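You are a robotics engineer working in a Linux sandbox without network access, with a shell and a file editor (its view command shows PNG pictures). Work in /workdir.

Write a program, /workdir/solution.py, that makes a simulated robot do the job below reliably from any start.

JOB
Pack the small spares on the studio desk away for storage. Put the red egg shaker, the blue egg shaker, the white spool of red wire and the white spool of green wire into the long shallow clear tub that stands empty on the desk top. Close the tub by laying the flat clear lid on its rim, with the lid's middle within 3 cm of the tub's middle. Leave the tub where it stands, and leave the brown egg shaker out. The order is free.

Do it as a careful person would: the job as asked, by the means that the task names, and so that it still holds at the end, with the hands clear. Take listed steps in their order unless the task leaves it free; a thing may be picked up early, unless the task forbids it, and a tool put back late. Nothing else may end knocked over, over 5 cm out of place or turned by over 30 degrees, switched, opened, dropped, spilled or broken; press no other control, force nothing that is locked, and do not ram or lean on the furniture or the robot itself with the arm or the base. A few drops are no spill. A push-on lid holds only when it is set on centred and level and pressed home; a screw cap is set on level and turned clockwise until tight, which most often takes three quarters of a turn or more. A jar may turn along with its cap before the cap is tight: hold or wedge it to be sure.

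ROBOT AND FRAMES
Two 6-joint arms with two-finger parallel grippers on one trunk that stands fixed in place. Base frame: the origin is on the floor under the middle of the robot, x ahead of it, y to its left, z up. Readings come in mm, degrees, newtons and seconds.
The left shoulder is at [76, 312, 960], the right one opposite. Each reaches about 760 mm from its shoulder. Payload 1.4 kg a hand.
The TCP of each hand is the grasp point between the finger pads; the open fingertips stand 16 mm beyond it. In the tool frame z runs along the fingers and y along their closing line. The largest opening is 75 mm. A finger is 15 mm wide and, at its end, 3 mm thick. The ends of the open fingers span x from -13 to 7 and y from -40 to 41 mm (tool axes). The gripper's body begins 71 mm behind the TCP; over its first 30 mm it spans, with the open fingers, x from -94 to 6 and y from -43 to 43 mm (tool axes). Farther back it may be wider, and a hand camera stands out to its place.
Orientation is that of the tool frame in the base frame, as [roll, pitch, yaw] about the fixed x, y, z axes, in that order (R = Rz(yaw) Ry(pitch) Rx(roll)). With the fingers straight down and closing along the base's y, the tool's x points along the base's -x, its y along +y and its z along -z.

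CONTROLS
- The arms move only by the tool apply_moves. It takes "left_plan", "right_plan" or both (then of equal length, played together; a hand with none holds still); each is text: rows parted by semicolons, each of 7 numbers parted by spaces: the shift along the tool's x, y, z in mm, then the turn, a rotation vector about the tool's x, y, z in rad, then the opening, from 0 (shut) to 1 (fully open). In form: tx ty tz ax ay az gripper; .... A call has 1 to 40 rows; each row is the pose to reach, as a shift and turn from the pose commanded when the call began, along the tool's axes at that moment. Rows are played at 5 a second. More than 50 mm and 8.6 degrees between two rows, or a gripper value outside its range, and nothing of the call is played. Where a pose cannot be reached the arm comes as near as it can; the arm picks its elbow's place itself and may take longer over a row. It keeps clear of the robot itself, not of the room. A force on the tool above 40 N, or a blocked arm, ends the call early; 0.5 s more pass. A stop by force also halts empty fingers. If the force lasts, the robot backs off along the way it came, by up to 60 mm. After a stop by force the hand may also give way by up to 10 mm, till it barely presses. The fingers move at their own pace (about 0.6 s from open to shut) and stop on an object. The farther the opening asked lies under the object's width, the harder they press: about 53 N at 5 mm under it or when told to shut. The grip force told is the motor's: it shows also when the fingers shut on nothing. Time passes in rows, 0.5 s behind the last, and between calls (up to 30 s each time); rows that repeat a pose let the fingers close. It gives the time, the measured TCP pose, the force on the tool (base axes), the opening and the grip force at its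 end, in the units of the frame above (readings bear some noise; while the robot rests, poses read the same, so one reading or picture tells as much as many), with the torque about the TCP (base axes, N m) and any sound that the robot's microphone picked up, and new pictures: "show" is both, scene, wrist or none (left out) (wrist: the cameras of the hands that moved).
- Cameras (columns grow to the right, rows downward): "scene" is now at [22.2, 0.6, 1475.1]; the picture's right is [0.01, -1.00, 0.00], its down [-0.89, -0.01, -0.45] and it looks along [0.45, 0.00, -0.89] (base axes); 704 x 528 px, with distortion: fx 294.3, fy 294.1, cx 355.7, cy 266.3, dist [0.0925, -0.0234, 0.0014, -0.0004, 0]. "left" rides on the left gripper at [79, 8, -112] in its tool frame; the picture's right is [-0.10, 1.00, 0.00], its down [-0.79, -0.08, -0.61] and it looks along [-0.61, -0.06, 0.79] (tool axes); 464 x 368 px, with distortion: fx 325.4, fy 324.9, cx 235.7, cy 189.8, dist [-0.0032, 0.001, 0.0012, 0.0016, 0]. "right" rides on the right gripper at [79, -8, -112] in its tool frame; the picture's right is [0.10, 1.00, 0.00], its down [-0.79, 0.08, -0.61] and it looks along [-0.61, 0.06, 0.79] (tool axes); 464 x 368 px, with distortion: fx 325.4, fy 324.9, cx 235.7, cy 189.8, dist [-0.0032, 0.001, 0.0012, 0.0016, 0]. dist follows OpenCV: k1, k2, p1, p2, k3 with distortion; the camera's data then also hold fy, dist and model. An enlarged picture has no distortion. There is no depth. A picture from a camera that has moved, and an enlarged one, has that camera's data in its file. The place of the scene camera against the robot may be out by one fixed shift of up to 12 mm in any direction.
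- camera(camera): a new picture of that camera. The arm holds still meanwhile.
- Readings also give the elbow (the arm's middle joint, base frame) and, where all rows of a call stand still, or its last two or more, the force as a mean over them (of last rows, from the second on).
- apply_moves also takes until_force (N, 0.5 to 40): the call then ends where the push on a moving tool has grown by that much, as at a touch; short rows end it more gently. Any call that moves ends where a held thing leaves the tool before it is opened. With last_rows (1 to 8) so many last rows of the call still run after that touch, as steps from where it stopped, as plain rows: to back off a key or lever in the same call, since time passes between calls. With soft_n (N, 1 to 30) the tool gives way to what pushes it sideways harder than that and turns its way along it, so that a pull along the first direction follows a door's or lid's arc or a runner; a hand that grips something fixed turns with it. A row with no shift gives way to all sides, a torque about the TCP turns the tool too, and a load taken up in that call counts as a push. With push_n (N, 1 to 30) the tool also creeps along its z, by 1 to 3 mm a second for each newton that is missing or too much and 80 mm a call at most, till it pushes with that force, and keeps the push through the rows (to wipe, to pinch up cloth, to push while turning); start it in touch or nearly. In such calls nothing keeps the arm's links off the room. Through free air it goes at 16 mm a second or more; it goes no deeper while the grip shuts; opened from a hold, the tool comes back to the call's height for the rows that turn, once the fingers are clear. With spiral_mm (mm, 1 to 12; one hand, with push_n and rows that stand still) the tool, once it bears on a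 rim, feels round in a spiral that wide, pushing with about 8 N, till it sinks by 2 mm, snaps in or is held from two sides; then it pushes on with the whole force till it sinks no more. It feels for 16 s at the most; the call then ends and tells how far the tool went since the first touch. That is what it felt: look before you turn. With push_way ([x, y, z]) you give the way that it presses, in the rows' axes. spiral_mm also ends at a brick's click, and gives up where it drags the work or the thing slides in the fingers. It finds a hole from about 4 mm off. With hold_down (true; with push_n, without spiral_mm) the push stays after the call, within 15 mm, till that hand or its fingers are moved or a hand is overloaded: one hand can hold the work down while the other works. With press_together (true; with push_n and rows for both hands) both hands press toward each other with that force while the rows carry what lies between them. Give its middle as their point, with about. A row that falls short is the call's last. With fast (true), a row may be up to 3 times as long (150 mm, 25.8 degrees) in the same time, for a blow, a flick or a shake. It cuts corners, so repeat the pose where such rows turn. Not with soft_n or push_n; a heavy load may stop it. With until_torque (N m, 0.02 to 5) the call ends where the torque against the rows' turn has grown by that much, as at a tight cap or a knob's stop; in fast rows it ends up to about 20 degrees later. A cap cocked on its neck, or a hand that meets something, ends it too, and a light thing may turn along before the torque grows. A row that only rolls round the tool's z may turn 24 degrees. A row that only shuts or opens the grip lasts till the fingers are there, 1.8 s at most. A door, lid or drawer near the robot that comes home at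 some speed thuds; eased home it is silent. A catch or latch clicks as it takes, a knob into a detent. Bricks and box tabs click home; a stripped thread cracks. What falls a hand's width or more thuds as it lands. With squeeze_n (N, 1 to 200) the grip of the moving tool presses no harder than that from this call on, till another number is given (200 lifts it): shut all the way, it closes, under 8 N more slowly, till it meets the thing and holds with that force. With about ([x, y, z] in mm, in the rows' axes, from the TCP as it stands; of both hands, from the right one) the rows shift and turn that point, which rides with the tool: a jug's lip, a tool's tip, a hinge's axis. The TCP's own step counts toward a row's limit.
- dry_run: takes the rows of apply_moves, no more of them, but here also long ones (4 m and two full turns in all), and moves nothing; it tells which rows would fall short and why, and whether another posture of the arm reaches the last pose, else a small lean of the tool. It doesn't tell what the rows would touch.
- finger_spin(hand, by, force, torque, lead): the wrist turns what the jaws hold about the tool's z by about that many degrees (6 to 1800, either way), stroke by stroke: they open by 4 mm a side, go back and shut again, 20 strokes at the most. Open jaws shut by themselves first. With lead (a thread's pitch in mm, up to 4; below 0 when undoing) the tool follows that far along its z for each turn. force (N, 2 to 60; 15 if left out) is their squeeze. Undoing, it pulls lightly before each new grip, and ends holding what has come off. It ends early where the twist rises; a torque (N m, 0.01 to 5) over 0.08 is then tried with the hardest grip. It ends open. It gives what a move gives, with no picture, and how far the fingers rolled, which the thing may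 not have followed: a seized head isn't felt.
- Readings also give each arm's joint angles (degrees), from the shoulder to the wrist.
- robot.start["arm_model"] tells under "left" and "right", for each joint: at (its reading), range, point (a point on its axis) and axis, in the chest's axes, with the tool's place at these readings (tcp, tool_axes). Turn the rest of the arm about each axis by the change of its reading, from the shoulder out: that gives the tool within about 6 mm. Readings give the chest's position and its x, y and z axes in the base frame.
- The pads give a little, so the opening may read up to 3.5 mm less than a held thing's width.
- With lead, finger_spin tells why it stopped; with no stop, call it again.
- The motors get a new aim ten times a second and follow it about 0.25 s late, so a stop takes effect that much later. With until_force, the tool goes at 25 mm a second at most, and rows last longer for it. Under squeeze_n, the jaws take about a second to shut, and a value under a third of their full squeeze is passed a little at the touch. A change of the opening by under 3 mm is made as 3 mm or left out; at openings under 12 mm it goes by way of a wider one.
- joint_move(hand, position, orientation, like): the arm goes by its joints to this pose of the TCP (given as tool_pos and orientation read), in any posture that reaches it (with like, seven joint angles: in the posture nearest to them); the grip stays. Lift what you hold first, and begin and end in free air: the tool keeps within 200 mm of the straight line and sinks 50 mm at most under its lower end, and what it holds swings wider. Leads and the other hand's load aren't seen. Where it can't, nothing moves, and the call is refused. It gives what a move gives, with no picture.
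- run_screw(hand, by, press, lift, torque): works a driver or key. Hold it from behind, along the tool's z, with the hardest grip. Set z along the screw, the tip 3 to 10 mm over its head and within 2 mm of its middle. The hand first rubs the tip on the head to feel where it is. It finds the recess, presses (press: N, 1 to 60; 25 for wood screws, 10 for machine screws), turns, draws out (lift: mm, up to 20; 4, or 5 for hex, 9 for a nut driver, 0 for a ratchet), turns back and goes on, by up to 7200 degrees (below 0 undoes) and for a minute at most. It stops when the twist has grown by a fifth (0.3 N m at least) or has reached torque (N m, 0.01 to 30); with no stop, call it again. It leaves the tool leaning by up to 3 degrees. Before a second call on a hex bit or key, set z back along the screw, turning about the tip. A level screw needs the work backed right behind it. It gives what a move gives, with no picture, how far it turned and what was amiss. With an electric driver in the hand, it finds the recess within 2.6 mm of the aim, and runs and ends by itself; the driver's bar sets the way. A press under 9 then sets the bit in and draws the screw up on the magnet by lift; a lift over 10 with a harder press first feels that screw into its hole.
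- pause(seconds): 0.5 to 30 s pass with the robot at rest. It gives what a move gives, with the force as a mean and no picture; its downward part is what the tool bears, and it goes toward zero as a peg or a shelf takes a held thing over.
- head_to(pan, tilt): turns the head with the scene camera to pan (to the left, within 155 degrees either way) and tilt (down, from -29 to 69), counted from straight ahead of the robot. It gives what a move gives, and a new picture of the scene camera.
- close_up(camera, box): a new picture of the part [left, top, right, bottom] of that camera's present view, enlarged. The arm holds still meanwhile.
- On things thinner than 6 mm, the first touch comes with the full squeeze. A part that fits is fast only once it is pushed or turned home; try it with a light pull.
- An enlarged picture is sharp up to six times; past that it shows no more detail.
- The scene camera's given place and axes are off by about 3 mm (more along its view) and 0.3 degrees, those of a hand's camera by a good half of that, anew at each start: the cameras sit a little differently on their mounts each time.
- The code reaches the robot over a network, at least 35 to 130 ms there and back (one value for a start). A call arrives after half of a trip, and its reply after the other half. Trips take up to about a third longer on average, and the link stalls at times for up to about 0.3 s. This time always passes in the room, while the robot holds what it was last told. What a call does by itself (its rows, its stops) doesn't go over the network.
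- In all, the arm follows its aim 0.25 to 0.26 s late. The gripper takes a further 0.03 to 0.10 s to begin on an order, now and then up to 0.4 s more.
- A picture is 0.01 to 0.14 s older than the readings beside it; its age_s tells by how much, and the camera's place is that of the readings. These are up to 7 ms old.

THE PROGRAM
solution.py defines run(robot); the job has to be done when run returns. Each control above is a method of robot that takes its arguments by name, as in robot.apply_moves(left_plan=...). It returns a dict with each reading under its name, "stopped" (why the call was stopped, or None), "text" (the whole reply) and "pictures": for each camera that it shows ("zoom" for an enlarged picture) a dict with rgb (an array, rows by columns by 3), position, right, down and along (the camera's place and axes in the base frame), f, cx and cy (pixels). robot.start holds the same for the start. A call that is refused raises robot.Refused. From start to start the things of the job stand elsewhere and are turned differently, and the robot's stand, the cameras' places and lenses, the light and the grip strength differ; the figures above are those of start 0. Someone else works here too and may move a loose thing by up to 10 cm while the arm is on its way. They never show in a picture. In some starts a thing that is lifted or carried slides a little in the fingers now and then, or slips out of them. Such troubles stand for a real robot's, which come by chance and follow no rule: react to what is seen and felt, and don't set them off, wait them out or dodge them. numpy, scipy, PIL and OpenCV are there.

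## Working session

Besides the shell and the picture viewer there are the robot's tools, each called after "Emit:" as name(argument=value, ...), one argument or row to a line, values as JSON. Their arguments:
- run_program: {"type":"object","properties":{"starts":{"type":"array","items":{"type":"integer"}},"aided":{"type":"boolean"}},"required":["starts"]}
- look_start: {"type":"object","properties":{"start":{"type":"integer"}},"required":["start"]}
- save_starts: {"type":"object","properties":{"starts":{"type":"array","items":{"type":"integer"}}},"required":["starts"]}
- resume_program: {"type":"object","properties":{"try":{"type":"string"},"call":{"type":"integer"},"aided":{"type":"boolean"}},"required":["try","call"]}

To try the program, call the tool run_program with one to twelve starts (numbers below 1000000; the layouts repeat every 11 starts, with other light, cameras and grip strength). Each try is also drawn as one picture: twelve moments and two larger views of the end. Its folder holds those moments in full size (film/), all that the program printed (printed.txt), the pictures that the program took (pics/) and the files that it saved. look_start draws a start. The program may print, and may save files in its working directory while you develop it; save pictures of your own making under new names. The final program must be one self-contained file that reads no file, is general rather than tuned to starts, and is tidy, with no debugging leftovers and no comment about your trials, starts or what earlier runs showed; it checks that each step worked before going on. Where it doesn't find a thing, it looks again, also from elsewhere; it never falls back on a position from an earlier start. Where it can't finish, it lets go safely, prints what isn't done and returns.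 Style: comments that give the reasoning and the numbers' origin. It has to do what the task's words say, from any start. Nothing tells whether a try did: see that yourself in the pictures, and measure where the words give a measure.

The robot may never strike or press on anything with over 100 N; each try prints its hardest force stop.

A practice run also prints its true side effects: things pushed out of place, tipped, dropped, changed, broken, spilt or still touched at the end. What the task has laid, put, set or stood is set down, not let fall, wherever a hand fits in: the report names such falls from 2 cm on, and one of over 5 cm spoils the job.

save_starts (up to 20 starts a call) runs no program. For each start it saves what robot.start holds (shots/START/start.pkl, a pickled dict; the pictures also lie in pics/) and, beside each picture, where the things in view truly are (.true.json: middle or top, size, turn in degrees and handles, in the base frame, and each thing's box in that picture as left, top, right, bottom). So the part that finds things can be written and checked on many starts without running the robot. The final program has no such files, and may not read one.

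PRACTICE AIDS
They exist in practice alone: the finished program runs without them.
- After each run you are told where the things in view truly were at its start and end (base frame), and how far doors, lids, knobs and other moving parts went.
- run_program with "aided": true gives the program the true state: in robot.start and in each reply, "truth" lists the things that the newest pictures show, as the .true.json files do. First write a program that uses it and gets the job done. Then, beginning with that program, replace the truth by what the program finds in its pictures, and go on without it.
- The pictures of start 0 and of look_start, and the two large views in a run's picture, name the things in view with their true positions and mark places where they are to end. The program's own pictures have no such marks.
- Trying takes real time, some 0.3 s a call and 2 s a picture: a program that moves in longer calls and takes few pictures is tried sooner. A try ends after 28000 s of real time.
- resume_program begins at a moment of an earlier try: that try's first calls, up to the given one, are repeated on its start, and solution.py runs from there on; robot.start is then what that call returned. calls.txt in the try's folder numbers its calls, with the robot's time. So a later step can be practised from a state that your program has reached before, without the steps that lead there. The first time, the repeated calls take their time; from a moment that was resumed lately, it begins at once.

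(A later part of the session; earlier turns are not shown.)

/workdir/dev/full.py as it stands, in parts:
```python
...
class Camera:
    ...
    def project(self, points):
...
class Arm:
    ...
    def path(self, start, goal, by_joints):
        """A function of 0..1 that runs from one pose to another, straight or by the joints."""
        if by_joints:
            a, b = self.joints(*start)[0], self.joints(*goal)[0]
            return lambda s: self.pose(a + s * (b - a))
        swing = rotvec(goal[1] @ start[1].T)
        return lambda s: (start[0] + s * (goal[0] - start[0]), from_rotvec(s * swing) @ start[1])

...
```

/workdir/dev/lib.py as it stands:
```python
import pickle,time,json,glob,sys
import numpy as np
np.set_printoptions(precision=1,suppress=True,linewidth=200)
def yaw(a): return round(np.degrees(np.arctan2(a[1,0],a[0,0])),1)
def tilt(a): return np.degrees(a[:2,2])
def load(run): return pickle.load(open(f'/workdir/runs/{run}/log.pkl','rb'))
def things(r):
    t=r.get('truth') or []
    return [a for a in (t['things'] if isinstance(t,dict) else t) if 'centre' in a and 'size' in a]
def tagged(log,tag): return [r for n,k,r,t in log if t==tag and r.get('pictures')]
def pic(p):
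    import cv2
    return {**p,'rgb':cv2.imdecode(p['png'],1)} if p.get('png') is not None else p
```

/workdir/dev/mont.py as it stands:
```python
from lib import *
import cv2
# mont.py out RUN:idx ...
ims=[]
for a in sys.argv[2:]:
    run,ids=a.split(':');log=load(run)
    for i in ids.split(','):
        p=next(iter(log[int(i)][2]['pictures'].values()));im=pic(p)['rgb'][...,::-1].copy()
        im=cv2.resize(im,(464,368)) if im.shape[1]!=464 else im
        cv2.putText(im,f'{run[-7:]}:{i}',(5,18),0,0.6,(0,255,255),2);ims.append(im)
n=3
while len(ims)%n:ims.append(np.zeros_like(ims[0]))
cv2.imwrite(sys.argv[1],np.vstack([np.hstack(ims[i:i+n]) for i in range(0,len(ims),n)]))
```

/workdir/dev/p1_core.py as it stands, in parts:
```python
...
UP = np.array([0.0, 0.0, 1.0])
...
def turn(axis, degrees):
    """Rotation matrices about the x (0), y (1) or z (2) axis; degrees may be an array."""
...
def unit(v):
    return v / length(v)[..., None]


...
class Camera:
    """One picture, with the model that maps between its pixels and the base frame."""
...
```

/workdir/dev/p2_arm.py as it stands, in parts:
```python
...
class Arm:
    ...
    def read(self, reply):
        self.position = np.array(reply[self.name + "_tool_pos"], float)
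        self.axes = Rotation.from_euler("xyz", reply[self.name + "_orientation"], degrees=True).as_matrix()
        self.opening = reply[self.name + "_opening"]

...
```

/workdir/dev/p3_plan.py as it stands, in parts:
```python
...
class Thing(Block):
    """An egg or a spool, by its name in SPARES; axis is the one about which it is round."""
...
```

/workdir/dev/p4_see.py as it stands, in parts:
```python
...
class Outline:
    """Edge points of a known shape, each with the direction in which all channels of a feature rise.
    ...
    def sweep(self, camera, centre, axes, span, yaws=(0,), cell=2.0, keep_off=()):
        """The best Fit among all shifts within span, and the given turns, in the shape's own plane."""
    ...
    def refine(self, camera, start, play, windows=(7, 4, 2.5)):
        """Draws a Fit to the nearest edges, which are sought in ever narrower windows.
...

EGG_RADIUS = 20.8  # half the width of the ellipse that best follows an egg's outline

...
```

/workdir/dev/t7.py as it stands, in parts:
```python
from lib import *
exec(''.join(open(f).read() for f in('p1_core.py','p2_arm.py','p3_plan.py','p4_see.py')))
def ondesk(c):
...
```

```bash
cd /workdir/dev && python3 - <<'E'
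from lib import *
np.set_printoptions(precision=2)
o=pickle.load(open('../runs/010_start36/exp.pkl','rb'))
for e in o[:24]:
    print(e['size'],e['step'],'dcmd',(e['qc']-e['qa'])[1:4],'lag',(e['qc']-e['qs'][0])[1:4],(e['qc']-e['qs'][1])[1:4],(e['qc']-e['qs'][2])[1:4],'dz',np.array([p[2]-e['goal'][2] for p in e['ps']]).round(1))
for run in(36,40):
    o=pickle.load(open(f'../runs/010_start{run}/exp.pkl','rb'))
    for arm in('left','right'):
        E=[e for e in o if e['arm']==arm]
        print(run,arm,'creep',[np.round(np.mean([np.linalg.norm(e['ps'][k+1]-e['ps'][k]) for e in E]),1) for k in(0,1)],np.round(np.max([np.linalg.norm(e['ps'][2]-e['ps'][0]) for e in E]),1))
        for k in (0,2):
          res=[]
          for j in range(5):
            lag=np.array([(e['qc']-e['qs'][k])[j] for e in E]);d=np.array([(e['qc']-e['qp'])[j] for e in E])
            best=min(((np.std(lag-b-np.clip(d-b,-f,f)),f,b) for f in np.arange(0,1.5,.05) for b in np.arange(-1,1,.05)),key=lambda t:np.sqrt(np.mean((lag-t[2]-np.clip(d-t[2],-t[1],t[1]))**2)))
            res.append(np.round(best,2))
          print('   ',k,*res)
E
```

```text
40 20 dcmd [ 3.28  2.88 -6.27] lag [ 0.95 -0.33 -0.05] [ 0.96 -0.35 -0.03] [ 0.99 -0.43  0.02] dz [6.7 6.6 6.5]
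12 10 dcmd [ 2.56 -2.64  0.01] lag [ 0.95 -0.78  0.04] [ 0.92 -0.7  -0.01] [ 0.9  -0.67 -0.04] dz [4.2 4.3 4.3]
5 20 dcmd [ 1.5  -2.76  1.21] lag [ 1.25 -1.24  0.67] [ 1.22 -1.16  0.63] [ 1.22 -1.16  0.63] dz [5.5 5.6 5.6]
40 20 dcmd [  5.83 -17.72  12.48] lag [ 0.87 -0.77  0.61] [ 0.84 -0.69  0.56] [ 0.78 -0.58  0.51] dz [4.6 4.7 4.7]
12 20 dcmd [ 5.44 -8.7   3.22] lag [-0.65  1.97 -0.89] [-0.58  1.9  -0.8 ] [-0.64  2.03 -0.87] dz [3.5 3.9 4. ]
5 20 dcmd [-3.8   7.29 -3.45] lag [-2.36  2.27 -1.55] [-2.67  2.88 -1.95] [-2.7   2.95 -1.99] dz [-12.1 -12.2 -12.1]
40 20 dcmd [-12.68  26.74 -14.56] lag [-0.94  0.31 -0.32] [-0.65 -0.42  0.13] [-0.64 -0.4   0.12] dz [-7.1 -8.1 -8. ]
12 20 dcmd [-3.29  6.37 -3.04] lag [-0.7   0.14 -0.21] [-0.67  0.05 -0.14] [-0.67  0.05 -0.14] dz [-5.7 -5.9 -5.9]
5 5 dcmd [ 0.05  0.88 -0.99] lag [-0.67  0.1  -0.25] [-0.67  0.1  -0.25] [-0.66  0.09 -0.24] dz [-5.7 -5.7 -5.7]
40 20 dcmd [ -1.62 -13.9   15.11] lag [-0.36 -1.34  0.89] [-0.41 -1.21  0.81] [-0.44 -1.11  0.73] dz [-9.5 -9.3 -9.1]
12 10 dcmd [-1.39  1.54  0.06] lag [-0.86  0.4   0.44] [-0.96  0.57  0.27] [-0.96  0.58  0.26] dz [-4.4 -4.5 -4.5]
5 20 dcmd [-0.09  1.14 -0.99] lag [-0.77  0.43 -0.15] [-0.86  0.56 -0.3 ] [-0.86  0.57 -0.3 ] dz [-4.5 -4.7 -4.7]
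40 10 dcmd [-6.75 14.94 -7.71] lag [-1.09  0.69 -0.37] [-1.09  0.66 -0.35] [-1.05  0.6  -0.31] dz [-5.7 -5.8 -5.8]
12 20 dcmd [ 0.65 -3.63  3.07] lag [-0.49 -0.56  0.34] [-0.53 -0.47  0.28] [-0.43 -0.62  0.43] dz [-7.  -6.8 -6.7]
5 20 dcmd [ 0.64 -2.03  1.42] lag [ 0.15 -0.89  0.56] [ 0.18 -0.9   0.57] [ 0.17 -0.87  0.55] dz [-3.3 -3.1 -3. ]
40 10 dcmd [  5.01   5.7  -11.2 ] lag [ 0.84  0.21 -0.37] [ 0.84  0.19 -0.34] [ 0.84  0.16 -0.31] dz [8.  7.9 7.8]
12 5 dcmd [ 0.36  1.03 -1.17] lag [ 0.66  0.62 -0.52] [ 0.66  0.62 -0.52] [ 0.68  0.55 -0.46] dz [8.6 8.6 8.4]
5 5 dcmd [ 0.09  0.98 -1.09] lag [ 0.75  0.51 -0.41] [ 0.74  0.47 -0.37] [ 0.76  0.39 -0.31] dz [8.8 8.6 8.4]
40 20 dcmd [ 21.91 -57.96  36.43] lag [ 3.72 -6.38  3.53] [ 2.96 -4.76  2.65] [ 3.8  -6.47  3.62] dz [4.  4.5 4.5]
12 5 dcmd [ 0.18  0.   -0.01] lag [ 3.94 -6.4   3.57] [ 3.91 -6.33  3.53] [ 3.88 -6.27  3.5 ] dz [0.6 0.6 0.6]
5 20 dcmd [-0.47  0.    0.51] lag [ 3.51 -6.28  3.57] [ 2.98 -5.28  2.99] [ 2.72 -4.77  2.71] dz [-3.8 -4.1 -4.2]
40 20 dcmd [-15.28  42.83 -28.69] lag [ 2.16 -5.92  3.  ] [ 2.2  -6.    3.06] [ 2.2  -6.    3.06] dz [-11.3 -11.4 -11.4]
12 5 dcmd [ 0.17 -2.98  2.86] lag [ 2.95 -8.46  4.6 ] [ 2.92 -8.37  4.53] [ 2.92 -8.32  4.48] dz [-17.  -16.8 -16.6]
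5 5 dcmd [ 0.04  0.97 -0.97] lag [ 2.81 -7.18  3.5 ] [ 2.91 -7.34  3.65] [ 2.91 -7.32  3.63] dz [-12.3 -12.1 -12. ]
36 left creep [np.float64(0.2), np.float64(0.1)] 1.3
    0 [ 0.35  0.5  -0.45] [2.19 1.45 0.95] [ 4.53  1.45 -1.  ] [2.21 1.45 0.95] [ 0.18  0.45 -0.4 ]
    2 [ 0.35  0.45 -0.45] [2.23 1.45 0.95] [ 4.58  1.45 -1.  ] [2.25 1.45 0.95] [ 0.19  0.45 -0.4 ]
36 right creep [np.float64(0.3), np.float64(0.1)] 1.1
    0 [0.15 0.2  0.15] [2.5  1.45 0.95] [ 4.89  1.45 -1.  ] [2.04 1.45 0.95] [0.14 0.45 0.05]
    2 [0.15 0.2  0.15] [2.52 1.45 0.95] [ 4.94  1.45 -1.  ] [2.07 1.45 0.95] [0.16 0.45 0.  ]
40 left creep [np.float64(0.3), np.float64(0.1)] 2.3
    0 [ 0.3  0.3 -0.3] [2.06 1.45 0.95] [ 4.3   1.45 -1.  ] [2.09 1.45 0.95] [ 0.18  0.35 -0.2 ]
    2 [ 0.3  0.3 -0.3] [2.09 1.45 0.95] [ 4.35  1.45 -1.  ] [2.14 1.45 0.95] [ 0.19  0.35 -0.2 ]
40 right creep [np.float64(0.8), np.float64(0.1)] 11.2
    0 [0.14 0.15 0.1 ] [2.55 1.45 0.95] [ 4.97  1.45 -1.  ] [1.96 1.2  0.95] [ 0.1   0.3  -0.05]
    2 [0.14 0.15 0.1 ] [2.58 1.45 0.95] [ 4.98  1.45 -1.  ] [2.   1.15 0.95] [0.09 0.3  0.  ]
```

```bash
cd /workdir/dev && python3 - <<'E'
from lib import *
np.set_printoptions(precision=2)
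for run,a,b in((36,0,20),(40,36,60)):
  o=pickle.load(open(f'../runs/010_start{run}/exp.pkl','rb'))
  for e in o[a:b]:
    print(e['size'],e['step'],'cmd',e['qc'][1:4],'lag',(e['qc']-e['qs'][2])[:5],'d',(e['ps'][2]-e['goal']).round(1))
  print()
E
```

```text
40 20 cmd [43.02 56.52 47.44] lag [ 0.15  0.99 -0.43  0.02 -0.09] d [-1.4 -1.9  6.5]
12 10 cmd [45.58 53.89 47.45] lag [ 0.32  0.9  -0.67 -0.04  0.09] d [-2.4 -3.1  4.3]
5 20 cmd [47.08 51.12 48.66] lag [ 0.14  1.22 -1.16  0.63  0.2 ] d [-1.2 -1.   5.6]
40 20 cmd [52.92 33.4  61.13] lag [-0.26  0.78 -0.58  0.51 -0.41] d [0.5 1.4 4.7]
12 20 cmd [58.35 24.71 64.35] lag [-0.02 -0.64  2.03 -0.87 -0.22] d [ 1.3 -0.8  4. ]
5 20 cmd [54.55 31.99 60.9 ] lag [-0.18 -2.7   2.95 -1.99 -0.32] d [ -0.1   0.8 -12.1]
40 20 cmd [41.87 58.74 46.35] lag [ 0.14 -0.64 -0.4   0.12  0.2 ] d [-1.2 -0.8 -8. ]
12 20 cmd [38.58 65.1  43.31] lag [ 0.02 -0.67  0.05 -0.14  0.02] d [-0.6 -0.2 -5.9]
5 5 cmd [38.63 65.99 42.32] lag [ 0.22 -0.66  0.09 -0.24  0.18] d [-0.9 -1.6 -5.7]
40 20 cmd [37.02 52.09 57.42] lag [ 0.19 -0.44 -1.11  0.73  0.25] d [ 0.1 -1.3 -9.1]
12 10 cmd [35.62 53.63 57.49] lag [-0.29 -0.96  0.58  0.26 -0.31] d [ 3.6  1.5 -4.5]
5 20 cmd [35.53 54.76 56.49] lag [-0.3  -0.86  0.57 -0.3  -0.48] d [ 1.3  1.4 -4.7]
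40 10 cmd [28.79 69.71 48.78] lag [-0.35 -1.05  0.6  -0.31 -0.6 ] d [ 1.5  1.4 -5.8]
12 20 cmd [29.44 66.07 51.85] lag [-0.16 -0.43 -0.62  0.43 -0.39] d [-0.1  0.4 -6.7]
5 20 cmd [30.08 64.05 53.27] lag [-0.25  0.17 -0.87  0.55 -0.48] d [-0.7  1.1 -3. ]
40 10 cmd [35.08 69.74 42.07] lag [ 0.27  0.84  0.16 -0.31  0.21] d [-0.6 -2.1  7.8]
12 5 cmd [35.44 70.78 40.9 ] lag [-0.3   0.68  0.55 -0.46 -0.34] d [0.7 1.9 8.4]
5 5 cmd [35.54 71.76 39.81] lag [-0.2   0.76  0.39 -0.31 -0.25] d [0.7 1.1 8.4]
40 20 cmd [57.45 13.8  76.24] lag [-0.33  3.8  -6.47  3.62 -0.48] d [-2.   2.3  4.5]
12 5 cmd [57.63 13.8  76.23] lag [-1.08  3.88 -6.27  3.5  -0.88] d [-9.7 10.4  0.6]

40 20 cmd [45.89 49.67 51.92] lag [-0.12  0.65 -0.12 -0.49 -0.4 ] d [-2.4  0.2  4.4]
12 20 cmd [43.6  55.9  47.88] lag [ 0.16 -1.34  0.44 -0.78 -0.17] d [ -1.8  -2.  -11. ]
5 20 cmd [43.11 57.56 46.78] lag [-0.08 -1.01  0.88 -0.83 -0.32] d [-0.5  0.1 -5.5]
40 10 cmd [33.33 72.02 41.71] lag [ 0.23 -0.92  0.27 -0.41  0.25] d [-0.6 -1.5 -6.9]
12 20 cmd [36.48 67.14 43.46] lag [ 0.07  1.1  -0.76  0.57  0.16] d [-0.5 -0.2  6.1]
5 10 cmd [37.54 66.01 43.58] lag [-0.05  0.48 -0.48  0.43  0.01] d [-0.2  0.6  2. ]
40 10 cmd [48.35 29.86 69.28] lag [-0.25  0.07 -0.45 -0.12 -0.42] d [-1.6  1.5 -2.2]
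12 10 cmd [43.61 40.99 62.99] lag [-0.22 -1.48  1.81 -1.25 -0.46] d [ 0.6  1.1 -5. ]
5 5 cmd [46.   36.54 65.09] lag [-0.14  0.5   0.84 -0.17 -0.46] d [0.6 0.3 8.9]
40 20 cmd [30.61 63.44 53.  ] lag [ 0.14 -0.86  0.11 -0.41  0.27] d [-0.6 -0.6 -7.2]
12 10 cmd [29.43 62.88 54.7 ] lag [ 0.07 -0.86 -0.2   0.13  0.2 ] d [ 0.7 -0.  -8. ]
5 10 cmd [30.32 61.25 55.36] lag [ 0.14  0.   -0.7   0.3   0.22] d [-0.8 -0.7 -3.6]
40 10 cmd [34.08 55.68 57.47] lag [-0.32  0.95 -1.04  0.56 -0.42] d [-2.   1.9  2.7]
12 10 cmd [33.23 59.82 54.17] lag [-0.23 -0.01  0.45 -0.62 -0.39] d [-1.3  1.2  1.4]
5 10 cmd [32.77 59.66 54.84] lag [-0.17 -0.54  0.43 -0.18 -0.39] d [ 0.9  0.7 -2.5]
40 10 cmd [60.71 13.8  72.47] lag [ 0.28  1.53 -2.32 -0.06  0.26] d [-10.4  -2.8  -1.3]
12 5 cmd [61.84 13.8  71.33] lag [ 0.27  1.41  0.   -1.61  0.27] d [-17.2  -3.2   5.2]
5 20 cmd [62.21 13.8  70.95] lag [  0.22   6.69 -13.96   5.42   0.37] d [-17.6  -2.5  -9.8]
40 10 cmd [39.17 46.38 61.2 ] lag [ 0.28  4.09 -7.39  2.13  0.28] d [-15.1  -3.2  -4.3]
12 5 cmd [35.26 54.76 56.71] lag [ 0.31  3.94 -6.2   1.3   0.32] d [-16.3  -3.5  -1.2]
5 20 cmd [35.07 56.2  55.43] lag [ 0.2   4.04 -6.31  1.43  0.29] d [-16.6  -2.6  -0.9]
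40 10 cmd [48.58 43.92 54.3 ] lag [-0.07  6.62 -9.9   3.5  -0.02] d [-18.2  -0.8   7.8]
12 20 cmd [46.31 50.56 49.93] lag [ 0.01  4.37 -8.34  2.67  0.07] d [-18.   -1.4  -5.5]
5 20 cmd [47.98 47.85 51.  ] lag [-0.15  6.   -9.57  3.49 -0.06] d [-18.3  -0.1   3.7]
```

```bash
cd /workdir/dev && cat > mkset.py <<'E'
# collects wrist sightings with the truth into sights.pkl
from lib import *
import os
out=[]
for d in sorted(glob.glob('/workdir/runs/0*_start*')):
    if int(d.split('/')[-1][:3])<8 or not os.path.exists(d+'/log.pkl'):continue
    run=d.split('/')[-1];log=load(run)
    for i,(n,k,r,tag) in enumerate(log):
        if n=='camera' and 'sight' in tag and r.get('truth'):
            a=k['camera'];tcp=np.array(r[a+'_tool_pos'])
            T=[t for t in things(r) if t['name'] in('egg shaker','wire spool') and t['centre'][0]<800]
            if not T:continue
            t=min(T,key=lambda t:np.linalg.norm(np.array(t['centre'])-tcp))
            if np.linalg.norm(np.array(t['centre'])-tcp)>110:continue
            out.append(dict(run=run,i=i,arm=a,tcp=tcp,ori=r[a+'_orientation'],truth=t,pic=r['pictures'][a],held='carry' in tag,seen=log[i+1][1]['v'][0]))
pickle.dump(out,open('sights.pkl','wb'));print(len(out),out[0]['truth'])
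E
python3 mkset.py; python3 mont.py /tmp/m.png 009_start41:16,30,34,56,94,164 009_start42:19,37,172,195 009_start35:16,19
```

```text
Traceback (most recent call last):
  File "/workdir/dev/mkset.py", line 10, in <module>
    a=k['camera'];tcp=np.array(r[a+'_tool_pos'])
                               ~^^^^^^^^^^^^^^^
KeyError: 'left_tool_pos'
```

View /tmp/m.png

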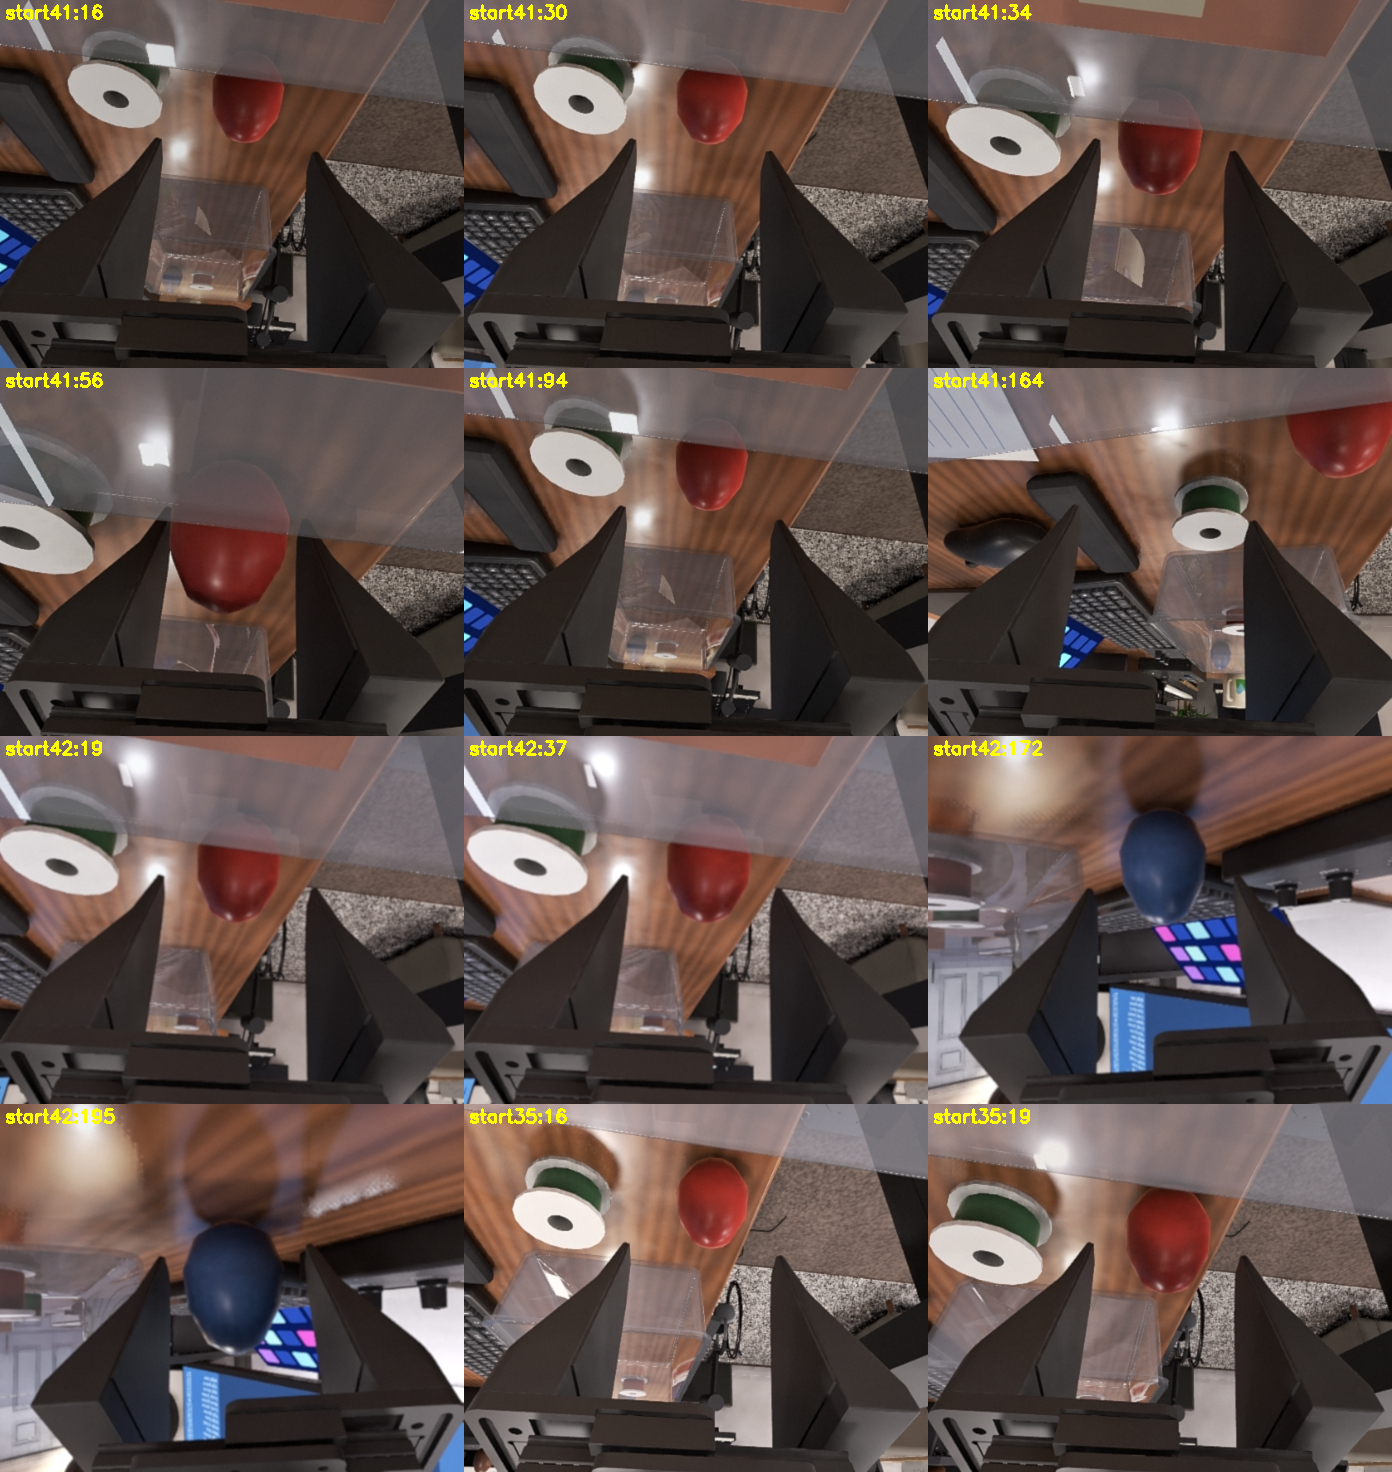

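```bash
cd /workdir/dev && python3 - <<'E'
s=open('mkset.py').read()
s=s.replace("""    for i,(n,k,r,tag) in enumerate(log):
""","""    last={}
    for i,(n,k,r,tag) in enumerate(log):
        if n=='apply_moves':last=r
""").replace("r[a+'_tool_pos']","last[a+'_tool_pos']").replace("r[a+'_orientation']","last[a+'_orientation']")
open('mkset.py','w').write(s)
s=open('p4_see.py').read()
a=s.index("EGG_RADIUS = 20.8")
s=s[:a]+'''EGG_RADIUS = 21.3             # of its outline, which is drawn in facets
EGG_ENDS = (23.5, 31.0)       # from its widest part to the blunt and to the pointed end
EGG_AXES = [UP, *turn(2, range(0, 360, 30))[:, :, 0]]  # standing, or lying as after a fall


def egg_tint(camera, colour):
    """How much a pixel is of the egg's colour, whatever its brightness: 0 for wood and grey, up to 100."""
    red, green, blue = np.moveaxis(camera.rgb, -1, 0)
    if colour == "red":  # wood is red, too, but has much more green than blue
        tint = (red - 2 * green + np.minimum(blue, green + 12)) / (red + 10) - 0.1
    else:
        tint = (blue - red) / (blue + 10)
    return 100 * np.maximum(tint, 0)[..., None]


def egg_edges(axis):
    """The silhouette of two half ellipsoids; axis is in axes whose z runs along the line of sight."""
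    outward = turn(2, np.arange(40) * 9)[:, :, 0]
    flat = axis * [1, 1, 0]
    end = (outward @ flat)[:, None]
    stretch = np.where(end > 0, EGG_ENDS[1], EGG_ENDS[0])**2 - EGG_RADIUS**2
    points = (EGG_RADIUS**2 * outward + stretch * end * flat) / np.sqrt(EGG_RADIUS**2 + stretch * end**2)
    return np.c_[points - 2 * flat, -outward]


def find_egg(camera, colour, middle, span, depth, axes=EGG_AXES):
    """The egg within span of middle across the line of sight, and depth along it: (share, Thing)."""
    sight = unit(middle - camera.position)
    across = unit(np.cross(camera.axes[:, 1], sight))
    frame = np.c_[across, np.cross(sight, across), sight]
    tint, found = egg_tint(camera, colour), []
    for axis in axes:
        outline = Outline(egg_edges(axis @ frame), lambda camera: tint, 8)
        fit = max((outline.sweep(camera, middle + off * sight, frame, span, cell=1.0)
                   for off in np.linspace(-depth, depth, 1 + depth // 4)), key=lambda fit: fit.share)
        fit = outline.refine(camera, fit, (5, 5, min(depth, 15), 0, 0, 0), (2.5, 2))
        found.append((fit.share, Thing(colour + " egg", fit.centre, axis)))
        if found[0][0] > 0.7:
            break
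    return max(found, key=lambda pair: pair[0])
'''
open('p4_new.py','w').write(s)
E
python3 mkset.py; cat p1_core.py p2_arm.py p3_plan.py p4_new.py > vis.py
cat > t12.py <<'E'
from lib import *
import vis as S,cv2
D=[e for e in pickle.load(open('sights.pkl','rb')) if e['truth']['name']=='egg shaker']
ims=[];rng=np.random.default_rng(0)
for e in D:
    cam=S.Camera(pic(e['pic']));c=np.array(e['truth']['centre'])-[0,0,2];t0=time.time()
    g=c+rng.normal(size=3)*4+[0,0,3]
    col='blue' if e['arm']=='left' else 'red'
    sh,t=S.find_egg(cam,col,g,25,24,[S.UP])
    print(e['run'][-2:],e['i'],col[0],'H' if e['held'] else ' ',int(np.linalg.norm(e['tcp']-c)),f'{sh:.2f}',t.middle-c,e['seen'] and e['seen']['middle']-c,f'{time.time()-t0:.2f}')
E
python3 t12.py
```

```text
196 {'name': 'wire spool', 'centre': [456.0, 379.0, 835.0], 'size': [56.0, 55.0, 30.0], 'yaw': 134.0, 'tilt': 0, 'foot_top_z': [820.0, 850.0]}
33 52 r   76 0.88 [-0.   3.3  2.4] [-0.3  5.1  5.3] 0.02
33 55 r   43 0.85 [-0.3  4.6  4.3] [-0.2  3.7  3.8] 0.02
33 58 r   12 0.72 [0.1 1.1 1.7] None 0.02
33 68 r H 9 0.85 [-4.5  1.9  4.7] [-1.8  2.6  3.6] 0.02
33 87 b   70 0.80 [ 6.4 -0.  -1.9] [0.2 0.2 6. ] 0.03
33 91 b   39 0.72 [3.9 1.6 0.9] [1.  1.8 4. ] 0.04
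33 94 b   5 0.68 [0.4 6.1 3.2] [0.7 6.  3.2] 0.03
33 105 b H 4 0.97 [ 0.8 -1.4  2.2] [ 1.  -1.3  3.4] 0.02
34 55 r   77 0.65 [-3.9  6.5  0.3] [-3.3  2.5  3. ] 0.02
34 58 r   37 0.75 [-2.7  0.4  4.8] [-3.6  6.   4.5] 0.02
34 61 r   5 0.65 [-2.7 -0.2  4. ] None 0.02
34 72 r H 4 0.88 [-1.7  0.4  2.7] [-3.3  0.1  5. ] 0.02
34 94 b   78 0.75 [7.5 3.8 5.8] [4.9 3.6 7.6] 0.02
34 98 b   37 0.80 [6.6 5.1 4.6] [3.9 5.  6.7] 0.02
34 102 b   6 0.70 [3.6 5.5 5.3] [3.  5.3 5.8] 0.03
34 112 b H 3 0.72 [ 2.6 -8.8  6.4] [ 2.3 -7.8  7. ] 0.02
35 16 r   78 0.88 [ 0.1 -0.7  5.6] [-0.4  1.8  4. ] 0.02
35 19 r   36 0.85 [-1.5 -2.   5.7] [-2.   1.5  3.5] 0.02
35 22 r   3 0.60 [-4.3 11.2  1.4] [-4. 13.  2.] 0.02
35 37 r   78 0.88 [ 0.2 -1.8  7.1] [-0.4  1.7  4.3] 0.02
35 40 r   36 0.85 [-1.3 -2.4  6. ] [-2.1  2.2  3. ] 0.02
35 43 r   2 0.47 [-2.5 -2.9  5.2] None 0.02
35 54 r H 8 0.97 [-3.5  6.6 11.1] [-1.2  7.3 11.2] 0.02
35 111 b   74 0.78 [ 9.3  4.7 -1.9] [1.7 2.5 7.1] 0.02
35 114 b   42 0.72 [4.9 5.6 2.7] [1.5 4.7 5.9] 0.02
35 117 b   7 0.75 [1.4 4.8 4.1] [0.4 4.4 4.8] 0.02
35 129 b H 2 0.93 [-0.1 -6.7  4.5] [-0.1 -5.7  5.6] 0.02
36 53 r   80 1.00 [-1.5 -1.   2.7] [-1.4 -1.   3.1] 0.02
36 56 r   39 0.85 [-1.1 -2.9  2.1] [-1.1 -2.5  2.3] 0.03
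36 59 r   4 0.85 [-1.4 -0.8  1. ] [  1.3 -16.9  -1.5] 0.03
36 76 r   80 0.88 [-1.3 -1.3  3.5] [-1.2 -1.3  3.6] 0.02
36 81 r   31 0.75 [-0.7 -3.8  2.8] [-0.6 -3.9  2. ] 0.02
36 86 r   6 0.82 [-1.2  0.2  3.4] [  2.3 -22.3  -3. ] 0.02
36 106 r   95 1.00 [-1.1 -3.4  2.6] [-1.2 -2.2  4. ] 0.02
36 111 r   27 0.78 [-0.2 -5.1  1.1] [-0.3 -3.8  1.4] 0.02
36 116 r   8 0.80 [-0.8 -1.   2.4] [  4.7 -37.4  -9.6] 0.02
37 17 b   74 0.55 [ 0.5 -0.1 -1.3] [ 2.1  0.4 -3.5] 0.02
37 20 b   30 0.60 [ 2.9 -1.6 -2.3] [ 4.6 -1.2 -3.6] 0.02
37 23 b   5 0.60 [ 4.4 -2.  -3.1] [ 6.2 -2.2 -2.9] 0.02
37 35 b H 6 0.93 [ 1.8 -2.5 -2.8] None 0.02
37 92 r   77 0.82 [-6.2 12.9  6.9] [-3.5  9.9  6.6] 0.02
37 95 r   49 0.85 [-4.9  8.2  5.2] [-3.9  6.9  5.3] 0.02
37 98 r   11 0.80 [-3.6  4.9  4.8] [-3.6  4.8  5.5] 0.02
37 108 r H 16 0.82 [-1.2  7.1 18.9] [-0.8  7.7 19.5] 0.02
38 16 r   78 0.95 [1.9 0.6 4.3] [3.1 0.8 2.6] 0.02
38 19 r   34 0.75 [1.7 1.3 3.8] [4.2 2.  1.3] 0.02
38 23 r   2 0.75 [ 0.7 -1.3  3.8] [ 4.4 -0.1 -0.9] 0.02
38 35 r H 4 0.62 [1.9 4.6 2.4] [2.2 7.7 2.3] 0.02
38 137 b   75 0.68 [-0.  -0.9 -1.3] [-3.4 -1.2  0.2] 0.02
38 140 b   35 0.70 [ 2.5 -3.4 -2.3] [-4.4 -3.   0.9] 0.02
38 145 b   10 0.68 [ 0.4 -5.3 -1.3] [ 0.7 -4.8 -0.9] 0.02
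38 154 b H 3 0.72 [ 1.9 -3.2  0.4] [ 1.8 -0.3  1.1] 0.02
39 72 r   77 0.72 [-11.8   2.2   4.5] [ 0.3  0.1 -1.5] 0.02
39 75 r   33 0.65 [-8.4  1.7  2.5] [ 0.3 -0.6 -0.6] 0.03
39 78 r   6 0.75 [ 0.9  0.1 -3.5] [-2.2  0.8 -1.3] 0.02
39 88 r H 4 0.72 [-0.9 -2.   2.9] [0.1 0.6 3.1] 0.02
39 112 b   75 0.88 [ 3.3 -0.2 -4.3] [ 2.6 -4.4  2. ] 0.02
39 115 b   41 0.72 [ 1.5 -0.1  0.1] [1.5 0.6 0.7] 0.02
39 118 b   6 0.75 [ 0.3  3.8 -1.4] [ 0.3  4.9 -0.1] 0.03
39 130 b H 7 0.95 [ 1.5 -3.3  3.8] [ 1.8 -4.4  3.8] 0.02
40 58 r   77 0.93 [5.9 1.9 8.5] [6.7 1.9 7.6] 0.02
40 61 r   37 0.93 [ 5.7 -0.5  5.9] [ 7.2 -0.6  5.2] 0.02
40 65 r   4 0.82 [ 1.3 -2.4  7.3] [ 3.6 -2.   5.6] 0.02
40 75 r H 13 0.75 [ 5.9 10.8 12. ] [ 5.7 11.6 11.7] 0.02
40 105 r   75 0.93 [6.4 0.4 5.7] [6.  0.5 6.1] 0.02
40 109 r   40 0.95 [ 5.3 -1.2  2. ] [ 4.5 -1.1  3.4] 0.02
40 112 r   5 0.95 [ 2.5 -1.8  3.1] [ 3.  -1.9  2.7] 0.02
40 123 r H 8 0.82 [4.9 7.2 9. ] [5.4 9.3 7.3] 0.02
41 16 r   76 0.72 [-3.3 -0.5  1.8] None 0.02
41 30 r   77 0.65 [-3.1  3.4 -1.3] [-2.7 -1.9  2. ] 0.02
41 34 r   34 0.75 [-1.1  2.5  1.1] [-2.8 26.3 -7.7] 0.02
41 48 r   74 0.70 [-3.   4.9 -1.4] [-2.2 -0.9  1.9] 0.02
41 52 r   35 0.72 [-1.6 -1.   3.6] [-2.8 20.6 -5.1] 0.02
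41 56 r   18 0.72 [ 0.1 -1.9  4.4] [-1.5 42.7 -9.9] 0.02
41 71 r   77 0.70 [-3.   2.9 -0.6] [-2.9  2.8  1.8] 0.02
41 75 r   31 0.72 [-1.2 -1.1  3.5] [-1.7 19.8 -4. ] 0.02
41 79 r   17 0.72 [ 0.5 -1.2  4.1] [-1.4 42.2 -9.9] 0.02
41 94 r   75 0.62 [-2.5 -1.8  2.8] [-3.9 17.9 -6.5] 0.02
41 98 r   25 0.75 [-0.4 -1.1  4.6] [-2.1 31.  -7.6] 0.02
41 102 r   28 0.57 [ 1.5 -0.6  4.8] None 0.02
41 164 r   100 0.53 [ 0.7 -0.7  5.2] None 0.02
41 221 b   73 0.75 [10.3 -2.8  2.9] [ 4.3 -2.1  9.4] 0.03
41 225 b   42 0.68 [5.4 0.8 5.9] [3.4 1.1 7.6] 0.02
41 229 b   5 0.70 [1.4 2.2 8. ] [1.6 1.8 7.5] 0.02
41 242 b H 6 0.93 [-0.1 -6.8  6.9] [-0.5 -5.5  8.9] 0.02
42 16 r   70 0.75 [-2.2 -2.2  1.8] [-2.6  1.  -1.9] 0.02
42 19 r   35 0.60 [-1.  -2.2  2.3] None 0.02
42 34 r   71 0.65 [-1.8 -2.2  2.4] [-2.3  1.4 -2.3] 0.03
42 37 r   34 0.65 [-0.9 -3.2  2.1] [-3.6 20.1 -5.4] 0.03
42 40 r   17 0.72 [-0.4 -1.2  1.5] None 0.03
42 51 r H 18 0.97 [-5.1  4.   5.7] [-4.2  4.2  6.3] 0.02
42 167 b   72 0.65 [ 8.2 -5.4  9.4] [ 2.9  1.8 13.2] 0.03
42 172 b   41 0.75 [ 6.  -5.3  8.2] None 0.02
42 187 b   70 0.65 [ 8.2 -5.2  9.9] [ 2.9  1.8 12.4] 0.03
42 191 b   42 0.75 [ 5.9 -5.2  9.2] [ 1.2  1.6 11.4] 0.02
42 195 b   9 0.90 [ 5.3 -6.6  9.4] [-3.8 14.5 17.1] 0.02
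42 229 b   70 0.60 [ 6.1 -2.6 15.2] [ 8.6 -2.3 12.3] 0.02
42 232 b   43 0.62 [ 9.  -2.3 10.5] [ 7.7 -2.2 10.2] 0.02
42 235 b   7 0.65 [ 7.8 -1.5 10.8] [ 7.5 -1.4 10.2] 0.02
42 246 b H 13 0.72 [  4.1 -10.8  14.3] [  6.2 -10.9  15.2] 0.02
43 16 r   78 0.95 [1.  1.8 1.7] [1.1 2.  1.7] 0.02
43 19 r   37 0.82 [1.1 2.2 1.9] [0.7 1.7 1.7] 0.02
43 22 r   3 0.60 [0.1 2.  0. ] None 0.02
43 32 r H 2 0.75 [-1.2  0.5  1.9] [-1.1  0.5  3.4] 0.02
43 134 b   76 0.65 [-0.1 -1.   9.3] [-3.2  0.9 10.9] 0.02
43 137 b   47 0.55 [ 1.6 -3.   6.8] [-3.8  0.   9.8] 0.02
43 142 b   10 0.65 [-3.1 -1.3  8.1] [-2.  -1.1  7.5] 0.03
43 153 b H 6 0.78 [-4.1 -6.5  7.5] [-4.1 -7.3  7.7] 0.02
```

```bash
cd /workdir/dev && cat > t13.py <<'E'
from lib import *
import vis as S,cv2
D=[e for e in pickle.load(open('sights.pkl','rb')) if e['truth']['name']=='egg shaker']
for e in D:e['cam']=S.Camera(pic(e['pic']))
def go(e):
    c=np.array(e['truth']['centre'])-[0,0,2];col='blue' if e['arm']=='left' else 'red'
    return S.find_egg(e['cam'],col,c+[3,-2,3],25,24,[S.UP]),c,col
if len(sys.argv)>1:
  for r,a,b in [(21.3,23.5,31),(21.3,26,29),(21.3,22,33),(20.6,23.5,31),(22,23.5,31),(21.3,25,32),(21.3,22.5,29.5),(21.3,27.5,27.5)]:
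    S.EGG_RADIUS,S.EGG_ENDS=r,(a,b);R=[go(e) for e in D]
    dep=np.array([(t.middle-c)@S.unit(c-e['cam'].position) for ((s,t),c,_),e in zip(R,D)]);dist=np.array([np.linalg.norm(c-e['cam'].position) for (_,c,_),e in zip(R,D)])
    print(r,a,b,np.mean([x[0][0] for x in R]).round(3),'depth err',dep[dist<160].mean().round(1),dep[dist>160].mean().round(1),dep.std().round(1))
ims=[]
for e in D:
    if (e['run'][-2:],e['i']) not in [('35',22),('35',43),('35',111),('37',17),('39',72),('39',75),('43',22),('43',137),('42',229),('41',94),('38',35),('34',112)]:continue
    (s,t),c,col=go(e);cam=e['cam']
    sight=S.unit(t.middle-cam.position);ac=S.unit(np.cross(cam.axes[:,1],sight));fr=np.c_[ac,np.cross(sight,ac),sight]
    P=cam.project(t.middle+S.egg_edges(S.UP@fr)[:,:3]@fr.T);m=P.mean(0).astype(int);h=80
    im=np.hstack([cv2.resize(cv2.getRectSubPix(x,(2*h,2*h),tuple(map(float,m))),None,fx=1.4,fy=1.4) for x in(np.ascontiguousarray(cam.rgb[...,::-1]).astype(np.uint8),np.repeat(np.clip(S.egg_tint(cam,col)*4,0,255),3,-1).astype(np.uint8))])
    for p in (P-m+h)*1.4:cv2.circle(im,tuple(p.astype(int)),1,(0,255,0),-1)
    cv2.putText(im,f"{e['run'][-2:]}:{e['i']} {s:.2f}",(3,15),0,.5,(0,255,255));ims.append(im)
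cv2.imwrite('/tmp/m.png',np.vstack([np.hstack(ims[i:i+3]) for i in range(0,12,3)]))
E
python3 t13.py 1
```

```text
21.3 23.5 31 0.76 depth err -0.2 -0.4 4.4
21.3 26 29 0.75 depth err -0.1 -0.4 4.2
21.3 22 33 0.796 depth err 0.8 0.2 4.1
20.6 23.5 31 0.825 depth err -3.1 -5.2 3.9
22 23.5 31 0.695 depth err 2.4 3.5 4.9
21.3 25 32 0.826 depth err 1.8 1.3 4.1
21.3 22.5 29.5 0.681 depth err -2.4 -2.8 4.9
21.3 27.5 27.5 0.734 depth err -0.2 0.3 5.3
```

View /tmp/m.png

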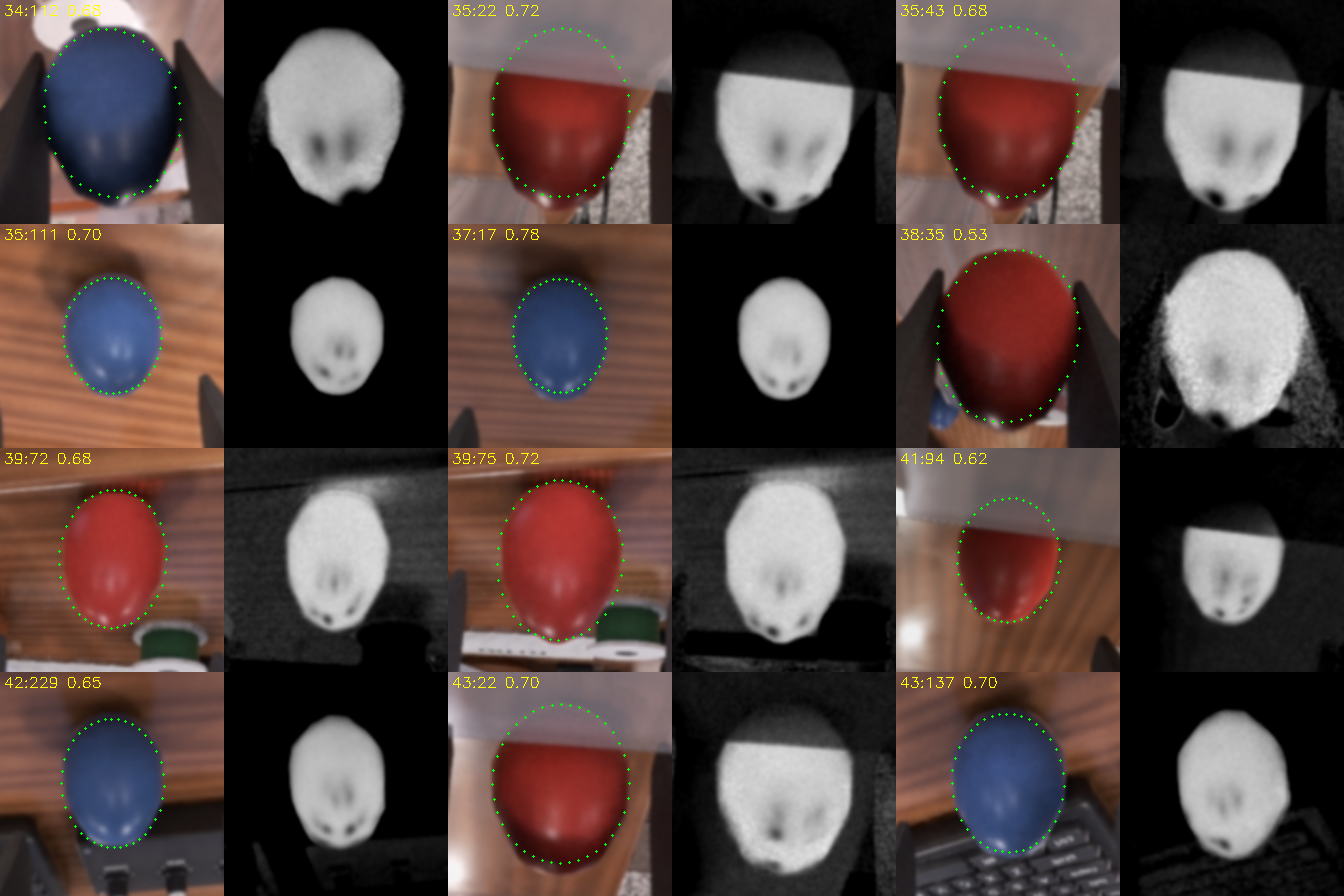

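```bash
cd /workdir/dev && python3 - <<'E'
s=open('p4_new.py').read()
a=s.index("EGG_RADIUS = 21.3");b=s.index("EGG_AXES")
s=s[:a]+'''EGG_RADIUS,EGG_L,EGG_K=21.3,28,0.15
'''+s[b:]
a=s.index("def egg_edges");b=s.index("def find_egg")
s=s[:a]+'''def egg_edges(axis):
    """An egg's silhouette; axis points to its tip, in axes whose z runs along the line of sight."""
    along = np.sin(np.linspace(-np.pi / 2, np.pi / 2, 61))
    heights, radii = EGG_L * along + 2, EGG_RADIUS * np.sqrt(1 - along**2) * (1 - EGG_K * along)
    outward = turn(2, np.arange(40) * 9 + 0.1)[:, :, 0]
    aside = unit(outward - np.outer(outward @ axis, axis))
    profiles = heights[:, None, None] * axis + radii[:, None, None] * aside
    points = profiles[(profiles * outward).sum(-1).argmax(0), np.arange(40)]  # the outermost of each
    return np.c_[points * [1, 1, 0], -outward]


'''+s[b:]
open('p4_new.py','w').write(s)
s=open('t13.py').read()
s=s.replace("for r,a,b in [(21.3,23.5,31),(21.3,26,29),(21.3,22,33),(20.6,23.5,31),(22,23.5,31),(21.3,25,32),(21.3,22.5,29.5),(21.3,27.5,27.5)]:","for r,a,b in eval(sys.argv[1]):").replace("S.EGG_RADIUS,S.EGG_ENDS=r,(a,b)","S.EGG_RADIUS,S.EGG_L,S.EGG_K=r,a,b")
open('t13.py','w').write(s)
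E
cat p1_core.py p2_arm.py p3_plan.py p4_new.py > vis.py; python3 t13.py "[(r,l,k) for r,l in((21,28),(21,29),(21,30)) for k in(.05,.12,.2)]"
```

```text
21 28 0.05 0.8 depth err -0.1 -1.7 4.3
21 28 0.12 0.807 depth err -0.7 -1.0 4.2
21 28 0.2 0.793 depth err 0.2 0.2 4.0
21 29 0.05 0.84 depth err 1.3 0.3 4.6
21 29 0.12 0.857 depth err 1.7 1.0 4.2
21 29 0.2 0.834 depth err 1.6 2.0 4.3
21 30 0.05 0.851 depth err 3.6 2.7 4.8
21 30 0.12 0.873 depth err 3.5 3.3 4.7
21 30 0.2 0.856 depth err 3.9 4.0 4.5
```

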